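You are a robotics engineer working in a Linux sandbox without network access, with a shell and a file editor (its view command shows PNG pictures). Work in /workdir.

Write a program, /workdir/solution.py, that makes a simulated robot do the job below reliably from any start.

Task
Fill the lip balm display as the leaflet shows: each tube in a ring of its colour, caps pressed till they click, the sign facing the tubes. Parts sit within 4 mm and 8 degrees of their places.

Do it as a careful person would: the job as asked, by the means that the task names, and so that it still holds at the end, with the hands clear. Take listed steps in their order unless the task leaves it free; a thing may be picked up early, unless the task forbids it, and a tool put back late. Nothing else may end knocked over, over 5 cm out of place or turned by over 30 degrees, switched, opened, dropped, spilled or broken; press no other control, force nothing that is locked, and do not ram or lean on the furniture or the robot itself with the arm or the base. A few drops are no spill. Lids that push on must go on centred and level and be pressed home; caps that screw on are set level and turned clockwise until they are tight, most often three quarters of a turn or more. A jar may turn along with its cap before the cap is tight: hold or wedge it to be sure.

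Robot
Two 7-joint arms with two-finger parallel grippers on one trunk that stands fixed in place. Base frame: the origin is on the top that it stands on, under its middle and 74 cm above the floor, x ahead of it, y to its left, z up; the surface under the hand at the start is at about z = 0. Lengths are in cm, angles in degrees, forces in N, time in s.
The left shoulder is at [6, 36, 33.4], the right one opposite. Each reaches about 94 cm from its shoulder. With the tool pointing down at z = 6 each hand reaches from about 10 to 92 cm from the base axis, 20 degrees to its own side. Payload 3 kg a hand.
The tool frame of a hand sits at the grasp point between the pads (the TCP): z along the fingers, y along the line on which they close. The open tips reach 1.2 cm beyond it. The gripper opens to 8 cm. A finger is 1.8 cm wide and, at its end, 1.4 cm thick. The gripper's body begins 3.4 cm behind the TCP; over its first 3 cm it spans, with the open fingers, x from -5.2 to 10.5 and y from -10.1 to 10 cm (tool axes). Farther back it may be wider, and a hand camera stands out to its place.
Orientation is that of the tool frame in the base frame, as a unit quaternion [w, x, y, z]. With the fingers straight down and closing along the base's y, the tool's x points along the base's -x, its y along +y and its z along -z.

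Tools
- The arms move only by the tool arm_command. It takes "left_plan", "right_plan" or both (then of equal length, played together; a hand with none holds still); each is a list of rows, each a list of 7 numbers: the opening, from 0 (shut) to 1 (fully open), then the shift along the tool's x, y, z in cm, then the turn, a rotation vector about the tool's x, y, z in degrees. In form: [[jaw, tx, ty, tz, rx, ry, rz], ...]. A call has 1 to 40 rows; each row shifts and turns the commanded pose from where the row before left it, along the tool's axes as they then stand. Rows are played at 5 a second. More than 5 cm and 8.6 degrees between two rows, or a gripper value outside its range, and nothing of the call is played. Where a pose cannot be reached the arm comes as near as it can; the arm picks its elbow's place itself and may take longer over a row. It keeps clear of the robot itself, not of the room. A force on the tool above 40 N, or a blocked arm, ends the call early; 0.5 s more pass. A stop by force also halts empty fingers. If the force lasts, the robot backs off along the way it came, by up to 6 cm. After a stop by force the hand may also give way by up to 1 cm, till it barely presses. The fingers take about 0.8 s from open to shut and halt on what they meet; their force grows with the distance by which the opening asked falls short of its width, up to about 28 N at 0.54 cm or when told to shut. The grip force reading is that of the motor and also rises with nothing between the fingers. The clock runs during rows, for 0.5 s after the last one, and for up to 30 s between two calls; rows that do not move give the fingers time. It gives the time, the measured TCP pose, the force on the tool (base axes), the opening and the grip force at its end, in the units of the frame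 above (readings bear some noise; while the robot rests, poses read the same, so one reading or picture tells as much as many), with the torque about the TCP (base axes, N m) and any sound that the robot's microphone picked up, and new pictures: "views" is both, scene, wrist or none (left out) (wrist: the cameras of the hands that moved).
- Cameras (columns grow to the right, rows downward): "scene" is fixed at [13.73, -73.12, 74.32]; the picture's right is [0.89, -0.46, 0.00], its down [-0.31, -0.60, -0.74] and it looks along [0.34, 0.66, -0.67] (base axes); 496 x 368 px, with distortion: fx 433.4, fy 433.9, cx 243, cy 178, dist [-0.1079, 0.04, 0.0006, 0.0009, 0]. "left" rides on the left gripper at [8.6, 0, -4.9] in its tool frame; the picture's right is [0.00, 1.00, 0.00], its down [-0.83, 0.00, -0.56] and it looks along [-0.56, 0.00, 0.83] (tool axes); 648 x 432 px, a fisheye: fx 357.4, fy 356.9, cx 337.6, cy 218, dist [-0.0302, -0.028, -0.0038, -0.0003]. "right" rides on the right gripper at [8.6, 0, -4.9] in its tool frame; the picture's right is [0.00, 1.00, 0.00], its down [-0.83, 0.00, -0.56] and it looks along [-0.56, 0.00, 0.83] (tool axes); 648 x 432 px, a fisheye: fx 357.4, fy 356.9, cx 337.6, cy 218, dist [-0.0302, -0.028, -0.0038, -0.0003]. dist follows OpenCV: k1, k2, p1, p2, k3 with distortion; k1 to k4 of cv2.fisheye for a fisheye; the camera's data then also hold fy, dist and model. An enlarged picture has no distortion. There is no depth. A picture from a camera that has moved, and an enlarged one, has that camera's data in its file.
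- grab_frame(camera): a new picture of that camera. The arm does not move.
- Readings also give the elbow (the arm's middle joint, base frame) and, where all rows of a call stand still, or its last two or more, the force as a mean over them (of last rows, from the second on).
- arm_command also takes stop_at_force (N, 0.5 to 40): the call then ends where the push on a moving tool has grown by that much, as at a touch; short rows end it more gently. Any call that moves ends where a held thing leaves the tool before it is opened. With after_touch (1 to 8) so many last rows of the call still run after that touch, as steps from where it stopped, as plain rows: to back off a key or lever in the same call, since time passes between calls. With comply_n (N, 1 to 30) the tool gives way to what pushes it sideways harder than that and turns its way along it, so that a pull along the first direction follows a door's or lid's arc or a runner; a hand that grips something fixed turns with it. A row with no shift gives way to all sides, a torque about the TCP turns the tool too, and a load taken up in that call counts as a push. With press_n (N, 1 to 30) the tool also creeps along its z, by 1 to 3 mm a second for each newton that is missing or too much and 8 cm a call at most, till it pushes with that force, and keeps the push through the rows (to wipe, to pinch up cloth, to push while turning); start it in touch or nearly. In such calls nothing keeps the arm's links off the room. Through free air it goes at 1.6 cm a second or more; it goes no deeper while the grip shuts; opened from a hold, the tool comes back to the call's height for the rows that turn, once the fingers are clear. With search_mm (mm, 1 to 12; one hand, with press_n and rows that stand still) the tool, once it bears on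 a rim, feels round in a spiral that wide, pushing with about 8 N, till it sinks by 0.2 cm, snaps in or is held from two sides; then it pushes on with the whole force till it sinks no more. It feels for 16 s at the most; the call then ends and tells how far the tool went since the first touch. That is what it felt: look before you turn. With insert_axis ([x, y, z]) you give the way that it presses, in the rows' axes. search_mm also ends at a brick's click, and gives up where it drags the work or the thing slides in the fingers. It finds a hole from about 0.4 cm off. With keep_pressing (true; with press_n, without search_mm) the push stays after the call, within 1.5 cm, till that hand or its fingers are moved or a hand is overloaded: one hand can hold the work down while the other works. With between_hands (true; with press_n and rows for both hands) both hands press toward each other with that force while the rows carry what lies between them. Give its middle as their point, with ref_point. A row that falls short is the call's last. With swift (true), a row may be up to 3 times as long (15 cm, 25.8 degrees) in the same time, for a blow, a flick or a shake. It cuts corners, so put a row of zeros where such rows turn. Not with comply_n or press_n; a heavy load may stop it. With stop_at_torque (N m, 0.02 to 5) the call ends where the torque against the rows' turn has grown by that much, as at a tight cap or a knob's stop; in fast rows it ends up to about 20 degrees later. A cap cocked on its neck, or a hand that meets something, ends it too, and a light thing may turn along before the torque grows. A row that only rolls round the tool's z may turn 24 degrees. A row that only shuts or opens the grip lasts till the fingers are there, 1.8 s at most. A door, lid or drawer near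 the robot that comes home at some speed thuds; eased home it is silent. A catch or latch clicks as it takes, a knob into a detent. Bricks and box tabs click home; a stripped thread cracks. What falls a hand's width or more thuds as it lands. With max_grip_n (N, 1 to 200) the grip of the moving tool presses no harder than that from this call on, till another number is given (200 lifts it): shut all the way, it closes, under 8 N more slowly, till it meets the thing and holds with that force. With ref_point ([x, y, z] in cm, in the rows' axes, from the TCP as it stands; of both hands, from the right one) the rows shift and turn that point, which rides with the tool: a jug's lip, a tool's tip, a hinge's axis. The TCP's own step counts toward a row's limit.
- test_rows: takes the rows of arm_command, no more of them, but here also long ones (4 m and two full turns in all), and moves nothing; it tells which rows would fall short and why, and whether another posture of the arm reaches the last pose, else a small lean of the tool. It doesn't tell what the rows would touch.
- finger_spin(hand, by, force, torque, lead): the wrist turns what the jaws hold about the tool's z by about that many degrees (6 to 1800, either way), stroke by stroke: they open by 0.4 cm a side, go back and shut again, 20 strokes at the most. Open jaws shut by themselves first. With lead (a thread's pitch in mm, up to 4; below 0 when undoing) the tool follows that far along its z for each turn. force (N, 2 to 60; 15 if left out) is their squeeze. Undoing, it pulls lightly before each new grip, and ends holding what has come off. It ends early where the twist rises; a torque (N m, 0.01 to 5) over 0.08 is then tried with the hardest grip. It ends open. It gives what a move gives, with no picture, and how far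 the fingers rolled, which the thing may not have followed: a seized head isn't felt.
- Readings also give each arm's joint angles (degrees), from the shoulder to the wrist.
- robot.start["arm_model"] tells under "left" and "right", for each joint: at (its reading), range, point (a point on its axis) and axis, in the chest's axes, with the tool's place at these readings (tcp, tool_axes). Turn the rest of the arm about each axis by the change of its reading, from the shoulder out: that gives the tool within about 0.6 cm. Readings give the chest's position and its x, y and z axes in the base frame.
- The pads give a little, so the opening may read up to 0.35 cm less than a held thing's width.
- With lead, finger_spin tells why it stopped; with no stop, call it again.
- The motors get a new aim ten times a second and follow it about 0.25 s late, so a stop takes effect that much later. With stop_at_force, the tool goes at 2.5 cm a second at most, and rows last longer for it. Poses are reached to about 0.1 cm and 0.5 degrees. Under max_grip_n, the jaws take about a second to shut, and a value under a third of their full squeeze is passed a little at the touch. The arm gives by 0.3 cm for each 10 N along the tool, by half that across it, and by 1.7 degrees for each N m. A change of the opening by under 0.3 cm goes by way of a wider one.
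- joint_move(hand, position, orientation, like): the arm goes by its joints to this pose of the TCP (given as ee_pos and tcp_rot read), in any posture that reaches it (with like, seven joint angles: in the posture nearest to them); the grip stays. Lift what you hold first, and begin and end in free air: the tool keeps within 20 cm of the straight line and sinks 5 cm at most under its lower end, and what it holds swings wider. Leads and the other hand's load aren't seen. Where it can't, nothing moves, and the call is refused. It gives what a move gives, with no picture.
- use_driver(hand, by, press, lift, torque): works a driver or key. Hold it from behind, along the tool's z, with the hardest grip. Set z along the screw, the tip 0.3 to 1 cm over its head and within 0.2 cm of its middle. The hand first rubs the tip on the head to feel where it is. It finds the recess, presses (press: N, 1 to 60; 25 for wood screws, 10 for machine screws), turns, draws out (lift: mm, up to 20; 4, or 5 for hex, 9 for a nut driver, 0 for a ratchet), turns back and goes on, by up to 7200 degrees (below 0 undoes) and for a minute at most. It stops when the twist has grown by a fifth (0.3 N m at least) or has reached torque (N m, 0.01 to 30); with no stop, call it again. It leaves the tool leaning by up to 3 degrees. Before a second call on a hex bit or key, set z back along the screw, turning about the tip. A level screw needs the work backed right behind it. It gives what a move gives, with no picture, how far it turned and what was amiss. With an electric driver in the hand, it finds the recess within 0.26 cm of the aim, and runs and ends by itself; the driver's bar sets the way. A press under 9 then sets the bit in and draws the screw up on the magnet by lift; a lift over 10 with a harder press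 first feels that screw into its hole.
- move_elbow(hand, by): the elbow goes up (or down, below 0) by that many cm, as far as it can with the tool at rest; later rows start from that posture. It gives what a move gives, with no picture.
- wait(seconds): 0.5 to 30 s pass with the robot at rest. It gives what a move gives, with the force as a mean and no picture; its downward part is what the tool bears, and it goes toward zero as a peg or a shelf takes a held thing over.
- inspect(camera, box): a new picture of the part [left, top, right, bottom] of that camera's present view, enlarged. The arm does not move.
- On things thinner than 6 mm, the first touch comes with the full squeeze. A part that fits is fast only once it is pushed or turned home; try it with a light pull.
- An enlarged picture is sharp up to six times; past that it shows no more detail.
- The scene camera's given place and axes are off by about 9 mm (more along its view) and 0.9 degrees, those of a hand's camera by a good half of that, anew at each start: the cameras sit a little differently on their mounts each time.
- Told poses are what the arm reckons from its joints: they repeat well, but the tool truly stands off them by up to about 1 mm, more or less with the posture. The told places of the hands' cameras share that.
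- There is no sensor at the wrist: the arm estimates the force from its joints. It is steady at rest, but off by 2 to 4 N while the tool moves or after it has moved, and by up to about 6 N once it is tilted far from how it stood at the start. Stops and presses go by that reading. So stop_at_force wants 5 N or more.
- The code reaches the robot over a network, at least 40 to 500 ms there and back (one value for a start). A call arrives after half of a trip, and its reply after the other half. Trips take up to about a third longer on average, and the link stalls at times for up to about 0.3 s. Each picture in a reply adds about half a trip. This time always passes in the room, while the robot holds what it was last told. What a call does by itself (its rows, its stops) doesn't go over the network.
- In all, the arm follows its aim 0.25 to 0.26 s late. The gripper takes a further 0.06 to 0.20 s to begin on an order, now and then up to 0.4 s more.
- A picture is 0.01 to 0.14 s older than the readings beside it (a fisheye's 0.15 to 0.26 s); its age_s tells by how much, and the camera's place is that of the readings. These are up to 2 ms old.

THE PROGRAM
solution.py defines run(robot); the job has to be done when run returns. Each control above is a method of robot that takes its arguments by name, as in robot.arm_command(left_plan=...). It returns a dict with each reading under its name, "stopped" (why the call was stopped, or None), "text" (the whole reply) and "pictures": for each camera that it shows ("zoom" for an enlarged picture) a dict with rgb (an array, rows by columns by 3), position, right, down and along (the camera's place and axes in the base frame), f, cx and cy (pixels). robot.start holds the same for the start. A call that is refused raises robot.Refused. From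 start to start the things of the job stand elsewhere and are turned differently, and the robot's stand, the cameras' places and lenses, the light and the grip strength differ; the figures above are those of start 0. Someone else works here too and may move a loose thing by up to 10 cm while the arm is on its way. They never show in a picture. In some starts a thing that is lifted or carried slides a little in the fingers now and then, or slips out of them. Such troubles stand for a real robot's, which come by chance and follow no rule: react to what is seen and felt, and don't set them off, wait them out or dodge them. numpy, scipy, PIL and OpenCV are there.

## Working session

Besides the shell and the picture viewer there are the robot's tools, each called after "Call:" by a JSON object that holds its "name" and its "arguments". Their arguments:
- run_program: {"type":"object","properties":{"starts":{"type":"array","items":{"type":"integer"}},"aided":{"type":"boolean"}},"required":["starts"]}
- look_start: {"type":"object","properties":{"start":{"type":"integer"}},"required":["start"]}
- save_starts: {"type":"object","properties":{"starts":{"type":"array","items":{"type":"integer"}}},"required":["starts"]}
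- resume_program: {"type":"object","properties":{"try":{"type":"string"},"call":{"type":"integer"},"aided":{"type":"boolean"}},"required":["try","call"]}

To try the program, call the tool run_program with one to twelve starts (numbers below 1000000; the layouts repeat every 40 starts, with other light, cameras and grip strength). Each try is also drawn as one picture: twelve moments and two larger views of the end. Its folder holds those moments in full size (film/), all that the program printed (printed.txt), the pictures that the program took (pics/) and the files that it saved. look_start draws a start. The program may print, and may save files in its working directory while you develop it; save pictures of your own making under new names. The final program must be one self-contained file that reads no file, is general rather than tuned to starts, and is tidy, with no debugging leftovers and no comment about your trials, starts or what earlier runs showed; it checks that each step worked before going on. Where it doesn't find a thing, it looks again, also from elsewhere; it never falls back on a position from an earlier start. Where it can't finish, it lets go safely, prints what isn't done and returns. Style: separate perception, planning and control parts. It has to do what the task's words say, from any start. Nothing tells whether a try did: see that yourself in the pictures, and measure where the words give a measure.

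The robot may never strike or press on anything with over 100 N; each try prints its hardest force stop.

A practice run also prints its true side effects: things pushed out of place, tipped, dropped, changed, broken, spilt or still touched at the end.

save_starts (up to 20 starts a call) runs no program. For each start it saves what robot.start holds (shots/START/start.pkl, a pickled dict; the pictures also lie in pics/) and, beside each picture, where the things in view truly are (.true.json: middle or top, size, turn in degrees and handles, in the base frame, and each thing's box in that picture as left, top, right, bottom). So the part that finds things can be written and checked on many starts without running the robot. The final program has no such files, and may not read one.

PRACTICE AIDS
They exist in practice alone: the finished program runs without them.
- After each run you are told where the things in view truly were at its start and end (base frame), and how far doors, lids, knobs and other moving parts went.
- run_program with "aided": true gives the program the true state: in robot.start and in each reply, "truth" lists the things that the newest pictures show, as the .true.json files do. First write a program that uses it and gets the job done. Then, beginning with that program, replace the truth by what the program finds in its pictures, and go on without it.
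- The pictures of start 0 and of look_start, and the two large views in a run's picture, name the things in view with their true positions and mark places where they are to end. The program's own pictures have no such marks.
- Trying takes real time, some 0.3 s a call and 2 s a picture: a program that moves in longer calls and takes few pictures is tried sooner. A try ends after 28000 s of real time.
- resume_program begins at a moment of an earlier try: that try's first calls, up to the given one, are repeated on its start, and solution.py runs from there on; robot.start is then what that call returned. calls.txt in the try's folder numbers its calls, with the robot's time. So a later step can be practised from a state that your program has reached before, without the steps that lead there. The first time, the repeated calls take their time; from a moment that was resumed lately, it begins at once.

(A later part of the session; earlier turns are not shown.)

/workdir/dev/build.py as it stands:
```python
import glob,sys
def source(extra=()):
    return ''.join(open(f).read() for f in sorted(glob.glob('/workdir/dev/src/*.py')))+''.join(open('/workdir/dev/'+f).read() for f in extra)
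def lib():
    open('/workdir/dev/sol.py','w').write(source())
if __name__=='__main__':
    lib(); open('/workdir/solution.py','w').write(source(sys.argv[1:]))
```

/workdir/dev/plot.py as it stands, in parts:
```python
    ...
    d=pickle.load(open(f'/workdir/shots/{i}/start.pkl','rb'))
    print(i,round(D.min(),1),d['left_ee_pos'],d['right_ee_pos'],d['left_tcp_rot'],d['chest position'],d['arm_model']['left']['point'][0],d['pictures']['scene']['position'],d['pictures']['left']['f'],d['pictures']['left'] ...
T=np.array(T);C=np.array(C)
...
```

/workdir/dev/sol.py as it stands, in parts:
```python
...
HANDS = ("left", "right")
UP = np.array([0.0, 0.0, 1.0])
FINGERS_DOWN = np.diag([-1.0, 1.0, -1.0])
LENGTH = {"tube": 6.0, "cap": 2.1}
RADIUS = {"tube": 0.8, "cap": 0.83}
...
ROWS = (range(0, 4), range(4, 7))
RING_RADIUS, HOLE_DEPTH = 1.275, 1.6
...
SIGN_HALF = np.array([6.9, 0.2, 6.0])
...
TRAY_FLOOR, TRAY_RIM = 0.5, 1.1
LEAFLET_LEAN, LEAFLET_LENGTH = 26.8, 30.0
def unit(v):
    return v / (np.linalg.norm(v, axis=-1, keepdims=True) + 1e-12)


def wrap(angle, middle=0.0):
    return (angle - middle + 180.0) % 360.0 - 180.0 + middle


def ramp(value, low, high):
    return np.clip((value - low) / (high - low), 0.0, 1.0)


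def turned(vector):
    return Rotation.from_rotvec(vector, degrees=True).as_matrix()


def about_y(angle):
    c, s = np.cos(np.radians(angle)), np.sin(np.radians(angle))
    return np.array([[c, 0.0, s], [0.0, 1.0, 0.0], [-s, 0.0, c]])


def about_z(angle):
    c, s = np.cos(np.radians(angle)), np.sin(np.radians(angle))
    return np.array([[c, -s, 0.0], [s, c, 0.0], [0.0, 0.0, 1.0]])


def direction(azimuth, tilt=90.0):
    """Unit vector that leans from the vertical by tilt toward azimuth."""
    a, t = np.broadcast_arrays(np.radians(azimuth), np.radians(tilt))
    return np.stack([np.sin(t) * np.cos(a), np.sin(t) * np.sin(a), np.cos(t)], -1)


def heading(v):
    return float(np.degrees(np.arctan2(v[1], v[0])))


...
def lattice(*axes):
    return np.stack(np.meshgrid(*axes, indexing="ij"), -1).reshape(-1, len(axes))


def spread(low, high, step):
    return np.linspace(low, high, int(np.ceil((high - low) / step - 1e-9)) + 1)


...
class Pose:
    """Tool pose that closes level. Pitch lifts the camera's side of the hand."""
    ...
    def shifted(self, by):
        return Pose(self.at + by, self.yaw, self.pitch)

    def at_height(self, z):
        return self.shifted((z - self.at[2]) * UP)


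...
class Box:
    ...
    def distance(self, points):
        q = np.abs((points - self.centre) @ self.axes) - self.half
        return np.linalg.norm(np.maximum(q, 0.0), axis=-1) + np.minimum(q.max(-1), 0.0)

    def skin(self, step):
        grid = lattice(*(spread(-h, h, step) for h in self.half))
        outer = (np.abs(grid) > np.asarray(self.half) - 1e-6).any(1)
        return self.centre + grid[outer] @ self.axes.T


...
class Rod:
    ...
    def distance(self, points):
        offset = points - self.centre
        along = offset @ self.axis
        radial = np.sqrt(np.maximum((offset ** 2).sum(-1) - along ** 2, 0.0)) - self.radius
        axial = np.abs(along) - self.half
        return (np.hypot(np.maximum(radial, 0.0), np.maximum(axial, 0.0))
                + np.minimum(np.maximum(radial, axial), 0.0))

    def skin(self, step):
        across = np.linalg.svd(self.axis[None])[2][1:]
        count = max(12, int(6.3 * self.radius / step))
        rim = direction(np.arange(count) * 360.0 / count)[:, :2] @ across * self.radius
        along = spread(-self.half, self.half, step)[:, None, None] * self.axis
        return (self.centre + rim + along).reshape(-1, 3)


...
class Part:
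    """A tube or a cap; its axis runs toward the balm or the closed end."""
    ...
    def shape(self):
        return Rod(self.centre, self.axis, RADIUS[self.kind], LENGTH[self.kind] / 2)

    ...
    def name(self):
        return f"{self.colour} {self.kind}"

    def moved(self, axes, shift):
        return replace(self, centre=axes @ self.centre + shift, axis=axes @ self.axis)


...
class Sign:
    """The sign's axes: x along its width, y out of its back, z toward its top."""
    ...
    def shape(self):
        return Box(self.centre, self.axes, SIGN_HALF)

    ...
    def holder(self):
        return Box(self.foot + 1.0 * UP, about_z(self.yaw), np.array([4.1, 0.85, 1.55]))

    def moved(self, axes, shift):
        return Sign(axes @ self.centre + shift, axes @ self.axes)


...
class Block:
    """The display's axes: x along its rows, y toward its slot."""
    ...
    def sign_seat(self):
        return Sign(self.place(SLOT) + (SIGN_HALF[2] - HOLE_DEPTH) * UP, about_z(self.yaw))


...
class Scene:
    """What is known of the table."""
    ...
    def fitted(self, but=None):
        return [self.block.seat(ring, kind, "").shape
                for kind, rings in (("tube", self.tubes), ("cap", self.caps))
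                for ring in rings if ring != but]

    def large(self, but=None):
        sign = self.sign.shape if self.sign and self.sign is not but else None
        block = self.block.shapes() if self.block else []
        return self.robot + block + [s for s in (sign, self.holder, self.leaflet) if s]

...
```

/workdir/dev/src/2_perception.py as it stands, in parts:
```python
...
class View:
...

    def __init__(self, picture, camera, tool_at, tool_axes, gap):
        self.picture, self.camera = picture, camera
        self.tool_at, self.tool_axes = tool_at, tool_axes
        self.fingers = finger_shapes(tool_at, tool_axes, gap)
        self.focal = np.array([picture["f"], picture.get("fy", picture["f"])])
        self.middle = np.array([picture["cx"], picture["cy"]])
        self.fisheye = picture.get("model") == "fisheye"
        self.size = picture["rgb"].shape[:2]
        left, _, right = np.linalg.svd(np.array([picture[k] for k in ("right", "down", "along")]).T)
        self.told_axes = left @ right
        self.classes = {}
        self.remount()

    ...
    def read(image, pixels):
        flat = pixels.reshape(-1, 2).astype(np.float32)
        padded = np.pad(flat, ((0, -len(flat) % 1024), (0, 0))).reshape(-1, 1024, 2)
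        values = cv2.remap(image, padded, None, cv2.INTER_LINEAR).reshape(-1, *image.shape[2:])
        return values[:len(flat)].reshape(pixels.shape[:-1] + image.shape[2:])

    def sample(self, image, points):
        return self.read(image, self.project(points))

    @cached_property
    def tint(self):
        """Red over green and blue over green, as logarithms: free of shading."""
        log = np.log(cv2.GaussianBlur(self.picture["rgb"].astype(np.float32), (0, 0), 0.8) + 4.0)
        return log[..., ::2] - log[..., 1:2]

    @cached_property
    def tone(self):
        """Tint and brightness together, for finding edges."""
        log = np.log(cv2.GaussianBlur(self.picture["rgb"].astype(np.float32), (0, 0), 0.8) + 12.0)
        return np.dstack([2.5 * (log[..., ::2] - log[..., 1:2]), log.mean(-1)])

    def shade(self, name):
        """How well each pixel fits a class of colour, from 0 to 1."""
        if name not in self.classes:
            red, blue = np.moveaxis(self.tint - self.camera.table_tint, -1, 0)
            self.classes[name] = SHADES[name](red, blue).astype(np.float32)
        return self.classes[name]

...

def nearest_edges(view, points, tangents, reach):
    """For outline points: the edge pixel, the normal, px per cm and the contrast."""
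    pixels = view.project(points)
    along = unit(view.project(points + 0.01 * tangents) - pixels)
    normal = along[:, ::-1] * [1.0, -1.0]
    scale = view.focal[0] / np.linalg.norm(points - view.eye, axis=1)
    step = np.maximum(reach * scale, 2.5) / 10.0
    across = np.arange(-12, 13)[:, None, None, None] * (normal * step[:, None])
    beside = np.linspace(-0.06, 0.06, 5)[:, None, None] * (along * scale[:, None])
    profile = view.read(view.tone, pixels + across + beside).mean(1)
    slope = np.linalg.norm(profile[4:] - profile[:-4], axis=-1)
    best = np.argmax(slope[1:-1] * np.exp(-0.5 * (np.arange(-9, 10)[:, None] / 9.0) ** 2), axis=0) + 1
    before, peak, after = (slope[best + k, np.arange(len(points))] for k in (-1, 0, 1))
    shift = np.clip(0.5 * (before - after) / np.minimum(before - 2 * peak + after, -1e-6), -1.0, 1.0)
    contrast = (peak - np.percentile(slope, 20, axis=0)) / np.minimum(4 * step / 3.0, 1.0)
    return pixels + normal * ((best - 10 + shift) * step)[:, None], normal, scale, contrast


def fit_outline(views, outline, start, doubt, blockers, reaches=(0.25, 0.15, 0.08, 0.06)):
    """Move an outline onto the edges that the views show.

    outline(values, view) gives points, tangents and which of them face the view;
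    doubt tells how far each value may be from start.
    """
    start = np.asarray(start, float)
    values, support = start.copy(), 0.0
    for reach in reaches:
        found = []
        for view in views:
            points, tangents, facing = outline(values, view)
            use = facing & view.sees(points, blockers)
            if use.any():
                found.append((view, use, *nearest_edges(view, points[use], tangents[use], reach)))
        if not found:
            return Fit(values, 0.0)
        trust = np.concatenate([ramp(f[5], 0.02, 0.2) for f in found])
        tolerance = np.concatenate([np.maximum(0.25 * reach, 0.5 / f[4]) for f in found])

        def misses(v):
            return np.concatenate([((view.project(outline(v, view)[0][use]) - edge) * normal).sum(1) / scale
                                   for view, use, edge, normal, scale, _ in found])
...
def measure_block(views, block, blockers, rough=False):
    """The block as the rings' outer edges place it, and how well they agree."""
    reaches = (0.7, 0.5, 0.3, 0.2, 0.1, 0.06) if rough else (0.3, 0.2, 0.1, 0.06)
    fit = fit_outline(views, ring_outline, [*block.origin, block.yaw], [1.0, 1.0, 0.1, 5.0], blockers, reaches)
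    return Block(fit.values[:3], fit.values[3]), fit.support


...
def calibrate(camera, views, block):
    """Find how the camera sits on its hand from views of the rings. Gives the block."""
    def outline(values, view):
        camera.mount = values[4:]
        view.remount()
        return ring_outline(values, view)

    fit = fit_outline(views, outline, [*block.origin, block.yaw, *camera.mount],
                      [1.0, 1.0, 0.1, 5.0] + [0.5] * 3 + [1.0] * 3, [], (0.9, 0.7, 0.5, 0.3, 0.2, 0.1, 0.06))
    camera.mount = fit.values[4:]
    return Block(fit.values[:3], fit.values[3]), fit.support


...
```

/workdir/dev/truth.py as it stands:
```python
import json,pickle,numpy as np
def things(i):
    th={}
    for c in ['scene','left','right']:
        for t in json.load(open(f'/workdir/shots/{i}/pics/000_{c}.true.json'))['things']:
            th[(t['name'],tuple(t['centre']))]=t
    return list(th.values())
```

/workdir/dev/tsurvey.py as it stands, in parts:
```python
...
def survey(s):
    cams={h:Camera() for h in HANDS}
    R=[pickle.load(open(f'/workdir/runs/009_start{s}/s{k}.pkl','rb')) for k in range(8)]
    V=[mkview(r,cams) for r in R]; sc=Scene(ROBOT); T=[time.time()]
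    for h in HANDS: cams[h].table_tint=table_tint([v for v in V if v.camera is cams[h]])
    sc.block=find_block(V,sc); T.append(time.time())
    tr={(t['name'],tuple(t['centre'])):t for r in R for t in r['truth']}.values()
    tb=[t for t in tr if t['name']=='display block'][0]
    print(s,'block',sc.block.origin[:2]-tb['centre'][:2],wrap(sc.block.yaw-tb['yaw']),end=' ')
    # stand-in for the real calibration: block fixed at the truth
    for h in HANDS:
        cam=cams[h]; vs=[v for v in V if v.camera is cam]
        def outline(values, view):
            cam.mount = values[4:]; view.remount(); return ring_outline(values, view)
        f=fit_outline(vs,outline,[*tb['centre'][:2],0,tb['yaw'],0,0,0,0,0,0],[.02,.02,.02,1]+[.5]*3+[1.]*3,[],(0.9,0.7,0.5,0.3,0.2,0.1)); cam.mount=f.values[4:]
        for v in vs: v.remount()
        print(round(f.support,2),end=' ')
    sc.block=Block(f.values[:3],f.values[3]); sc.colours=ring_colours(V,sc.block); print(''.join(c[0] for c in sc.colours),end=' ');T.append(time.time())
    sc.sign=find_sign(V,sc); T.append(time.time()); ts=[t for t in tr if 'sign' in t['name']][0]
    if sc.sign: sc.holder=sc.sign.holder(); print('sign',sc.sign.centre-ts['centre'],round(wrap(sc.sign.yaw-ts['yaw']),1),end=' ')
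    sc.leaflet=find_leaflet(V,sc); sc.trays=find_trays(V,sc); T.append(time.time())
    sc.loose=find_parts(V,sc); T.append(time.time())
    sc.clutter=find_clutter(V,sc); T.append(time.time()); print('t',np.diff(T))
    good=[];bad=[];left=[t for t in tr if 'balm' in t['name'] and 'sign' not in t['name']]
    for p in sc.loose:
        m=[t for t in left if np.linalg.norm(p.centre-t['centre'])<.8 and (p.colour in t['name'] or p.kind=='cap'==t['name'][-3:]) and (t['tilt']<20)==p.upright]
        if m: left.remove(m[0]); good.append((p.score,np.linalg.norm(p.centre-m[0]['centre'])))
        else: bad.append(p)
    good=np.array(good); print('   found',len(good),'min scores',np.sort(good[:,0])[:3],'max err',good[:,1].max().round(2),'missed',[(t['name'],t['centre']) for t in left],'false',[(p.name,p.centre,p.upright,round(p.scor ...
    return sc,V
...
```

```bash
cd /workdir/dev/src; cat > 3_planning.py <<'E'


# =============================================================================
# Planning
# =============================================================================

PAD_MIDDLE = 0.3
LENS = np.array([8.6, 0.0, -4.9])
SIGHT = np.array([-0.56, 0.0, 0.83])
SIGN_GRIP = 1.6
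TIGHT, ROOMY = 0.25, 1.0
OVER_PARTS = 7.5


class Arm:
    """Kinematics of one arm, from the robot's own description of it."""

    def __init__(self, name, model, chest):
        self.name = name
        self.zero, self.limits = np.array(model["at"]), np.array(model["range"])
        self.points, self.axes = np.array(model["point"]) + chest, unit(np.array(model["axis"]))
        self.tcp, self.tool = np.array(model["tcp"]) + chest, np.array(model["tool_axes"]).T
        self.shoulder = self.points[0]
        self.sense = np.sign(self.axes[0, 2])
        self.posture_at = lru_cache(maxsize=None)(self.solve)

    def column(self):
        x, y, z = self.shoulder
        return [Rod(np.array([x, y, z / 2]), UP, 8.0, z / 2), Rod(self.shoulder, UP, 13.5, 7.0)]

    def forward(self, joints):
        turns = turned(self.axes * (joints - self.zero)[:, None])
        axes, shift, points, directions = np.eye(3), np.zeros(3), [], []
        for turn, point, axis in zip(turns, self.points, self.axes):
            points.append(axes @ point + shift)
            directions.append(axes @ axis)
            axes = axes @ turn
            shift = points[-1] - axes @ point
        return axes @ self.tcp + shift, axes @ self.tool, np.array(points), np.array(directions)

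    def polar(self, pose):
        """Radius and azimuth of the wrist about the arm's base, and the yaw from that azimuth."""
        offset = pose.at - 21.0 * pose.axes[:, 2] - self.shoulder
        azimuth = heading(offset)
        return np.hypot(*offset[:2]), azimuth, wrap(pose.yaw - azimuth, 45.0 * self.sense)

    def solve(self, x, y, z, yaw, pitch):
        pose = Pose(np.array([x, y, z], float), yaw, pitch)
        radius, azimuth, twist = self.polar(pose)
        if not 17.0 < radius < 82.0:
            return None
        joints = np.array([self.sense * azimuth, 10.0, 0.0, 110.0, 0.0, 60.0, -self.sense * twist])
        low, high = self.limits.T + [[5.0], [-5.0]]
        low[3] = 45.0
        stiffness = np.array([1.0, 1.0, 0.3, 1.0, 1.0, 1.0, 1.0])
        for _ in range(30):
            at, axes, points, directions = self.forward(joints)
            miss = np.r_[pose.at - at, 20.0 * Rotation.from_matrix(pose.axes @ axes.T).as_rotvec()]
            if np.abs(miss).max() < 0.05:
                return joints
            slopes = np.vstack([np.cross(directions, at - points).T, 20.0 * directions.T]) * stiffness
            step = np.degrees(stiffness * (slopes.T @ np.linalg.solve(slopes @ slopes.T + np.eye(6), miss)))
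            joints = np.clip(joints + step * min(1.0, 25.0 / np.abs(step).max()), low, high)
        return None

    def posture(self, pose):
        return self.posture_at(*np.rint(pose.at), round(wrap(pose.yaw)), round(pose.pitch))

    def strain(self, joints):
        """Grows as joints come near their ends or the arm near its full stretch."""
        margins = np.minimum(joints - self.limits[:, 0], self.limits[:, 1] - joints)
        return float(ramp(margins, 30.0, 5.0).sum() + ramp(joints[3], 70.0, 45.0) + abs(joints[2]) / 60.0)

    def wrist_points(self, joints):
        points = self.forward(joints)[2]
        return np.vstack([np.linspace(points[3], points[4], 6)[3:], points[6]])

    def sweep(self, start, goal):
        """Poses from start to goal on a way that bends round the arm's base."""
        ends = np.array([[*self.polar(p), p.pitch, p.at[2]] for p in (start, goal)])
        count = max(np.linalg.norm(goal.at - start.at) / 3.0, np.abs(np.diff(ends, axis=0)[0, 1:4]).max() / 10.0)
        poses = []
        for radius, azimuth, twist, pitch, z in np.linspace(*ends, int(count) + 2)[1:]:
            pose = Pose(self.shoulder + radius * direction(azimuth), azimuth + twist, pitch)
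            poses.append(pose.shifted(21.0 * pose.axes[:, 2]).at_height(z))
        return poses


@lru_cache(maxsize=None)
def finger_points(gap):
    points = []
    for z in spread(-3.4, 1.2, 0.46):
        half = np.array([np.interp(z, [-2.4, 0.0], [1.1, 0.9]), np.interp(z, [-2.4, 1.2], [1.3, 0.7]), 0.0])
        ring = Box(np.array([0.0, gap / 2 + half[1], z]), np.eye(3), half + [0, 0, 1e-3]).skin(0.45)
        ring = ring[ring[:, 2] > z]
        edge = (np.abs(ring[:, :2] - [0.0, gap / 2 + half[1]]) > half[:2] - 1e-6).any(1)
        points.append(ring if z > 1.1 else ring[edge])
    points = np.vstack(points)
    return np.vstack([points, points * [1, -1, 1]])


@lru_cache(maxsize=None)
def body_points():
    """The hand behind its fingers: palm, side box, camera and its stalk, last link."""
    boxes = (((-2.1, -10.2, -7.0), (2.1, 10.2, -3.4)), ((-3.2, -10.2, -11.0), (3.2, 10.2, -7.0)),
             ((-5.2, -1.9, -8.4), (-2.1, 1.9, -4.2)), ((7.2, -2.4, -8.6), (9.6, 2.4, -4.7)),
             ((9.6, -2.4, -8.6), (11.0, 2.4, -5.8)), ((3.0, -1.5, -10.5), (7.2, 1.5, -7.2)))
    shapes = [Box((np.add(a, b)) / 2, np.eye(3), np.subtract(b, a) / 2) for a, b in boxes]
    shapes.append(Rod(np.array([0.0, 0.0, -16.0]), UP, 5.0, 5.0))
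    points = [shape.skin(0.7 if shape.centre[2] > -7.5 else 1.2) for shape in shapes]
    points = np.vstack(points)
    return points[np.min([shape.distance(points) for shape in shapes], axis=0) > -1e-3]


def nearest(points, shapes):
    middle = points.mean(0)
    reach = np.linalg.norm(points - middle, axis=1).max() + 4.0
    return min([4.0] + [shape.distance(points).min() for shape in shapes
                        if np.linalg.norm(shape.centre - middle) < reach + shape.span])


def in_hand(thing, at, axes):
    return thing.moved(axes.T, -axes.T @ at)


def holding_pose(load, centre, yaw, lean=0.0):
    """The tool pose that has the load's middle at centre, its axis leaning by lean."""
    axis = FINGERS_DOWN @ load.axis
    pose = Pose(centre, yaw, wrap(lean - np.degrees(np.arctan2(axis[0], axis[2]))))
    return pose.shifted(-pose.axes @ load.centre)


def lowest(shape):
    return float(shape.skin(1.0)[:, 2].min())


@dataclass(eq=False)
class Grasp:
    arm: Arm
    thing: object
    pose: Pose
    gap: float
    cost: float

    @property
    def load(self):
        """The thing in the tool's frame once the pads have squared it."""
        load = in_hand(self.thing, self.pose.at, self.pose.axes)
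        if load.kind == "sign":
            return load
        keep = np.array([0, 1, 0]) if abs(load.axis[1]) > 0.8 else np.array([1, 0, 1])
        return replace(load, centre=load.centre * [1, 0, 1], axis=unit(load.axis * keep))

    @property
    def width(self):
        if self.thing.kind == "sign":
            return 2 * SIGN_HALF[1]
        return LENGTH["cap"] if abs(self.load.axis[1]) > 0.8 else 2 * RADIUS[self.thing.kind]


class Planner:
    """Chooses grasps, places and ways that are in reach and touch nothing."""

    def __init__(self, arms, scene):
        self.arms, self.scene = arms, scene

    def room(self, pose, gap, obstacles, held=None):
        """Distance from the hand to the nearest obstacle; negative if it meets the floor."""
        fingers, body = (pose.at + points @ pose.axes.T for points in (finger_points(round(gap, 1)), body_points()))
        for points, least in ((fingers, 0.1), (body, 0.3)):
            low = points[points[:, 2] < TRAY_FLOOR + least]
            if len(low) and (low[:, 2] - self.scene.floor(low)).min() < least:
                return -1.0
        room = nearest(fingers, obstacles)
        return room if room < TIGHT else min(room, nearest(body, obstacles + ([held] if held else [])))

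    def effort(self, arm, poses):
        """How hard these poses are for the arm, or None where one is out of its reach."""
        others = [s for s in self.scene.large() if not np.allclose(s.centre[:2], arm.shoulder[:2])]
        effort = 0.0
        for pose in poses:
            joints = arm.posture(pose)
            if joints is None:
                return None
            wrist = arm.wrist_points(joints)
            if wrist[:, 2].min() < 11.0 or min(s.distance(wrist).min() for s in others) < 8.0:
                return None
            effort = max(effort, arm.strain(joints))
        return effort

    @staticmethod
    def hidden_share(pose, target, shapes):
        """How much of a small target other things hide from the camera of a hand at pose."""
        eye = pose.at + pose.axes @ LENS
        points = target + np.vstack([np.eye(3), -np.eye(3)]) * 0.8
        rays = points + np.linspace(0.05, 0.9, 30)[:, None, None] * (eye - points)
        return float(np.mean(np.min([s.distance(rays).min(0) for s in shapes], axis=0) < 0.0))

    # --- Grasps ---

    def grasp_poses(self, thing):
        """Ways to take hold of a thing, each with the price of its awkwardness."""
        def around(pad, yaw, pitch):
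            pose = Pose(pad, yaw, pitch)
            return pose.shifted(-PAD_MIDDLE * pose.axes[:, 2])

        def reach_below(pitch):
            return 0.9 * (np.cos(np.radians(pitch)) + abs(np.sin(np.radians(pitch))))

        if thing.kind == "sign":
            pad = thing.centre + (SIGN_HALF[2] - SIGN_GRIP) * thing.axis
            for yaw, pitch in product((0.0, 180.0), (0.0, 10.0, -10.0, 20.0, -20.0)):
                yield around(pad, thing.yaw + yaw, pitch), abs(pitch) / 10.0
        elif abs(thing.axis[2]) > 0.9:
            bottom = thing.centre - LENGTH[thing.kind] / 2 * UP
            heights = (3.8, 2.8) if thing.kind == "tube" else (1.4, 2.0)
            for pitch, k in product((0.0, 10.0, -10.0, 20.0, -20.0, 30.0, -30.0, 40.0, 50.0), (0, 1)):
                pad = bottom + max(heights[k], reach_below(pitch) + 0.3) * UP
                price = 0.5 * k + (abs(pitch) / 20.0 if thing.upright else abs(pitch - 45.0) / 20.0)
                for yaw in np.arange(0.0, 360.0, 10.0):
                    yield around(pad, yaw, pitch), price
        else:
            skews = [0.0, 15.0, -15.0, 30.0, -30.0] + ([90.0, 75.0, 105.0] if thing.kind == "cap" else [])
            stations = (0.3, -0.7) if thing.kind == "tube" else (0.2,)
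            for skew, side, pitch, station in product(
                    skews, (0.0, 180.0), (0.0, 15.0, -15.0, 25.0, -25.0, -33.0, 35.0, 45.0, 50.0), stations):
                pad = thing.centre + (station if abs(skew) < 45.0 else 0.0) * thing.axis
                floor = lowest(thing.shape)
                pad = pad + max(0.0, floor + reach_below(pitch) + 0.2 - pad[2]) * UP
                righting = pitch if side == 0.0 else -pitch
                price = (min(abs(skew), abs(skew - 90.0)) / 20.0 + (abs(skew) > 45.0) + 0.3 * (station < 0)
                         + (0.0 if righting > 30.0 else 2.0 + abs(pitch) / 30.0))
                yield around(pad, heading(thing.axis) + side + skew, pitch), price

    def grasps(self, thing, arms, steepest=90.0):
        """Grasps that touch nothing else and are in reach, the best first."""
        obstacles = self.scene.obstacles(but=thing)
        solids = self.scene.solids(but=thing)
        free = []
        for pose, price in self.grasp_poses(thing):
            if abs(pose.pitch) > steepest:
                continue
            width = Grasp(None, thing, pose, 0.0, 0.0).width
            askew = 0.0 if thing.kind == "sign" else abs(thing.axis @ pose.axes[:, 1])
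            width += LENGTH.get(thing.kind, 0.0) * 0.7 * min(askew, np.sqrt(1.0 - askew ** 2))
            for k, slack in enumerate((1.6, 0.8)):
                room = self.room(pose, width + slack, obstacles, thing.shape)
                if room >= TIGHT:
                    free.append((price + 0.5 * k + 2.0 * ramp(room, ROOMY + 0.5, TIGHT), pose, width + slack))
                    break
        grasps = []
        for cost, pose, gap in sorted(free, key=lambda f: f[0]):
            if len(grasps) > 24 and cost > sorted(g.cost for g in grasps)[8]:
                break
            hidden = self.hidden_share(pose.shifted(3.0 * UP), pose.at, solids) if thing.kind != "sign" else 0.0
            for arm in arms:
                effort = self.effort(arm, [pose, pose.shifted(9.0 * UP)])
                if effort is not None:
                    grasps.append(Grasp(arm, thing, pose, gap, cost + effort + 2.0 * hidden))
        return sorted(grasps, key=lambda g: g.cost)

    # --- Places ---

    def seatings(self, arm, load, seat, ring):
        """(cost, pose) for the tool with the load in its seat, the best first."""
        obstacles, solids = self.scene.obstacles(self.scene.sign if ring is None else None, ring), []
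        if ring is None:
            yaws, gap = [seat.yaw + (0.0 if load.axes[0, 0] < 0 else 180.0)], 2.0
        else:
            yaws, gap = self.scene.block.yaw + np.arange(0.0, 360.0, 10.0), 2.6
            solids = self.scene.large() + self.scene.fitted(ring)
        found = []
        for yaw in yaws:
            pose = holding_pose(load, seat.centre, yaw)
            room = self.room(pose, gap, obstacles)
            effort = self.effort(arm, [pose, pose.shifted(9.0 * UP)]) if room >= TIGHT else None
            if effort is not None:
                mouth = seat.foot + (HOLE_DEPTH + 0.85) * UP
                hidden = self.hidden_share(pose.shifted(4.0 * UP), mouth, solids) if solids else 0.0
                found.append((effort + 2.0 * ramp(room, ROOMY + 0.5, TIGHT) + 3.0 * hidden, pose))
        return sorted(found, key=lambda f: f[0])

    def transfers(self, thing, seat, ring):
        """(cost, grasp, seated pose) for taking a thing straight to its seat, the best first."""
        if thing.kind != "sign" and not thing.upright:
            return []
        found, known = [], {}
        for grasp in self.grasps(thing, self.arms, 90.0 if thing.kind == "sign" else 0.0):
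            load = grasp.load
            key = (grasp.arm.name, *np.round(load.centre, 1), thing.kind == "sign" and load.axes[0, 0] < 0)
            if key not in known:
                known[key] = self.seatings(grasp.arm, load, seat, ring)
            twist = grasp.arm.polar(grasp.pose)[2]
            options = [(grasp.cost + cost + abs(grasp.arm.polar(pose)[2] - twist) / 300.0, grasp, pose)
                       for cost, pose in known[key]]
            found += sorted(options, key=lambda o: o[0])[:1]
        return sorted(found, key=lambda f: f[0])

    def free_spots(self, thing, near):
        """Open places on the bare table that both arms reach, the best first."""
        spots = lattice(np.arange(20.0, 55.0, 2.0), np.arange(-30.0, 31.0, 2.0), [1.0])
        obstacles = self.scene.obstacles(but=thing) + self.scene.trays
        room = np.min([shape.distance(spots) for shape in obstacles], axis=0)
        tall = np.min([shape.distance(spots + 6.0 * UP) for shape in obstacles], axis=0)
        radii = np.array([np.linalg.norm(spots[:, :2] - arm.shoulder[:2], axis=1) for arm in self.arms])
        awkward = (ramp(radii, 36.0, 28.0) + ramp(radii, 66.0, 76.0)).sum(0)
        merit = (np.minimum(room, 6.0) + 0.5 * np.minimum(tall, 12.0) - 4.0 * awkward
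                 - 0.03 * np.linalg.norm(spots - near, axis=1))
        return [spots[k] * [1, 1, 0] for k in np.argsort(-merit)[:40] if room[k] > 2.0]

    def set_down(self, arm, load, thing, near):
        """A pose that stands the load up on a free spot, else one that lays it there."""
        obstacles = self.scene.obstacles(but=thing)
        slack = (0.0, 4.0) if load.kind == "tube" else (0.0, 6.0, 12.0, 18.0)
        endwise = abs(load.axis[1]) > 0.8
        level = holding_pose(load, np.zeros(3), 0.0).pitch
        leans = [] if endwise else [-np.sign(level) * s for s in slack]
        leans += [-level] if endwise else [90.0, -90.0, 70.0, -70.0]
        spots = self.free_spots(thing, near)
        for lean in leans:
            model = holding_pose(load, np.zeros(3), 0.0, lean)
            model = model.shifted(-lowest(load.moved(model.axes, model.at).shape) * UP)
            if not -45.0 < model.pitch < 56.0 or self.room(model.shifted([-99.0, 0.0, 0.0]), 3.0, []) < 0:
                continue
            for spot in spots[::3]:
                options = []
                for yaw in np.arange(0.0, 360.0, 20.0):
                    pose = Pose(spot + about_z(yaw) @ model.at, yaw, model.pitch)
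                    room = min(self.room(pose, 3.2, obstacles),
                               nearest(load.moved(pose.axes, pose.at).shape.skin(1.0), obstacles) - 1.0)
                    effort = self.effort(arm, [pose, pose.shifted(9.0 * UP)]) if room > 0.7 else None
                    if effort is not None:
                        options.append((effort - 0.2 * room, pose))
                if options:
                    return min(options, key=lambda o: o[0])[1]
        return None

    # --- Ways ---

    def route(self, arm, start, goal, gap, load=None, carried=None):
        """Legs from start to goal: up, across at the least safe height, and down."""
        obstacles = self.scene.obstacles(but=carried)
        cargo = load.shape.skin(0.7) if load else np.zeros((0, 3))
        points = np.vstack([finger_points(round(gap, 1)), cargo, body_points()])
        short = np.linalg.norm((goal.at - start.at)[:2]) < 8.0 and abs(wrap(goal.yaw - start.yaw)) < 12.0
        for height in np.arange(min(start.at[2], goal.at[2]), 40.0, 1.5):
            first, last = (pose.at_height(max(height, pose.at[2])) for pose in (start, goal))
            across = arm.sweep(first, last)
            clouds = (pose.at + points @ pose.axes.T for pose in across)
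            if all(nearest(cloud, obstacles) > 1.0 and cloud[:, 2].min() > (3.0 if short else OVER_PARTS)
                   for cloud in clouds):
                return [[first], across, [goal]]
        return None

    def lookout(self, grasp):
        """A pose above a grasp from which the camera looks steeply down on the thing."""
        obstacles = self.scene.obstacles()
        for rise, back in product((7.0, 9.0, 12.0), (5.0, 2.5, 0.0)):
            back *= 0.0 if grasp.thing.kind == "sign" else ramp(grasp.pose.pitch, 25.0, 0.0)
            pose = grasp.pose.shifted(rise * UP + back * direction(grasp.pose.yaw))
            if self.room(pose, grasp.gap, obstacles) > 1.2 and self.effort(grasp.arm, [pose]) is not None:
                return pose
        return grasp.pose.shifted(9.0 * UP)

    @staticmethod
    def aimed(target, yaw, pitch, distance):
        """The tool pose whose camera looks at target from that distance."""
        pose = Pose(target, yaw, pitch)
        return pose.shifted(-pose.axes @ (LENS + distance * SIGHT))

    def viewpoints(self, arm, target, distances, count):
        """Poses that look at target from ways as different as the arm allows, in order of twist."""
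        obstacles = self.scene.obstacles()
        poses = [self.aimed(target, *choice) for choice in product(np.arange(0.0, 360.0, 20.0), (0.0, 20.0), distances)]
        rated = [(self.effort(arm, [p]), p) for p in poses if p.at[2] > 16.5 and self.room(p, 8.0, obstacles) > 2.0]
        poses = [p for effort, p in sorted((r for r in rated if r[0] is not None), key=lambda r: r[0]) if effort < 1.0]
        chosen = poses[:1]
        while poses and len(chosen) < count:
            chosen.append(max(poses, key=lambda p: min(
                np.linalg.norm(p.axes - c.axes) + 0.02 * np.linalg.norm(p.at - c.at) for c in chosen)))
        return sorted(set(chosen), key=lambda p: arm.polar(p)[2])
E
cd ..; python - <<'E'
import re
s=open('src/2_perception.py').read()
s=s.replace('''    def shade(self, name):''','''    @cached_property
    def pallor(self):
        """The weakest channel: high on the white block, low on rings and in holes."""
        least = cv2.GaussianBlur(self.picture["rgb"].astype(np.float32), (0, 0), 0.8).min(-1)
        return np.dstack([least / (np.percentile(least, 90) + 1.0)] * 2)

    def shade(self, name):''')
s=s.replace("def nearest_edges(view, points, tangents, reach):","def nearest_edges(view, image, points, tangents, reach):")
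s=s.replace("view.read(view.tone, pixels","view.read(image, pixels")
s=s.replace("reaches=(0.25, 0.15, 0.08, 0.06)):",'reaches=(0.25, 0.15, 0.08, 0.06), layer="tone"):')
s=s.replace("found.append((view, use, *nearest_edges(view, points[use], tangents[use], reach)))","edges = nearest_edges(view, getattr(view, layer), points[use], tangents[use], reach)\n                found.append((view, use, *edges))")
s=s.replace("[1.0, 1.0, 0.1, 5.0], blockers, reaches)",'[1.0, 1.0, 0.1, 5.0],\n                      blockers, reaches, "pallor")')
s=s.replace("[], (0.9, 0.7, 0.5, 0.3, 0.2, 0.1, 0.06))",'[],\n                      (1.1, 1.0, 0.7, 0.5, 0.3, 0.2, 0.1, 0.06), "pallor")')
open('src/2_perception.py','w').write(s)
t=open('tsurvey.py').read().replace("(0.9,0.7,0.5,0.3,0.2,0.1))","(1.1,0.9,0.7,0.5,0.3,0.2,0.1),'pallor')"); open('tsurvey.py','w').write(t)
E
cat > tplan.py <<'E'
import build; build.lib()
from sol import *
import pickle,time,sys
from truth import things
np.set_printoptions(precision=1, suppress=True, linewidth=200)
st=pickle.load(open('/workdir/shots/0/start.pkl','rb'))
arms=[Arm(h,st['arm_model'][h],np.array(st['chest position'])) for h in HANDS]
def scene(i):
    sc=Scene([s for a in arms for s in a.column()]+[Rod(np.array([0,0,35.]),UP,6.,35.)])
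    for t in things(i):
        c=np.array(t['centre'],float); n=t['name']
        if n=='display block': sc.block=Block(c*[1,1,0],t['yaw'])
        elif 'sign' in n: sc.sign=Sign(c,about_z(t.get('yaw',-90))); sc.holder=sc.sign.holder()
        elif 'leaflet' in n: pass
        elif 'cap' in n: sc.loose.append(Part('cap','white',c,UP if t.get('tilt',0)<20 else direction(t['yaw']+45)))
        else: sc.loose.append(Part('tube',n.split()[0],c,UP))
    sc.colours='orange purple purple orange green orange green'.split()
    if sc.sign:
        ax=about_y(LEAFLET_LEAN); half=np.array([7,21.5,15.]); foot=np.array([54.35 if sc.sign.centre[0]>41 else 49.35,sc.sign.centre[1]-52,0])
        sc.leaflet=Box(foot+ax@(half*[1,0,1]),ax,half)
    return sc
def do(i):
    sc=scene(i); pl=Planner(arms,sc); out=[]; t0=time.time()
    for row in ROWS:
        for kind in ('tube','cap'):
            for ring in row:
                seat=sc.block.seat(ring,kind,'')
                for n in range(3):
                    c=[p for p in sc.loose if p.kind==kind and (kind=='cap' or p.colour==sc.colours[ring])]
                    if not c: out.append('?'); break
                    tr=sorted([t for p in c for t in pl.transfers(p,seat,ring)[:1]],key=lambda t:t[0])
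                    if tr: g=tr[0][1]; sc.loose.remove(g.thing); out.append(f'{g.arm.name[0]}{tr[0][0]:.0f}'); break
                    gs=sorted([g for p in c for g in pl.grasps(p,arms)[:3]],key=lambda g:g.cost)
                    for g in gs:
                        pose=pl.set_down(g.arm,g.load,g.thing,g.thing.centre)
                        if pose: break
                    else: out.append(f'FAIL{[p.centre for p in c]}{len(gs)}'); sc.loose.remove(c[0]); break
                    q=g.load.moved(pose.axes,pose.at); sc.loose.remove(g.thing)
                    if q.axis[2]>.9: q=replace(q,axis=UP)
                    sc.loose.append(q); out.append(f'[{g.arm.name[0]}{g.thing.centre[:2]}p{g.pose.pitch:.0f}>{pose.pitch:.0f} c{g.cost:.1f}]')
                (sc.tubes if kind=='tube' else sc.caps).add(ring)
    if sc.sign:
        tr=pl.transfers(sc.sign,sc.block.sign_seat(),None)
        out.append(f'S{tr[0][1].arm.name[0]}{tr[0][1].pose.pitch:.0f}c{tr[0][0]:.1f}' if tr else 'SIGNFAIL')
    print(i,' '.join(out),f'{time.time()-t0:.0f}s',flush=True)
if __name__=='__main__':
    print(len(finger_points(3.0)),len(body_points()))
    for i in sys.argv[1:]: do(int(i))
E
export OMP_NUM_THREADS=1; (python tplan.py $(seq 0 19) > a.txt 2>&1 & python tplan.py $(seq 20 39) > b.txt 2>&1; wait); cat a.txt b.txt
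```

```text
Still running in the background as job /tmp/bash_jobs.1000/ed8e51be6195 (pid 2420).
```

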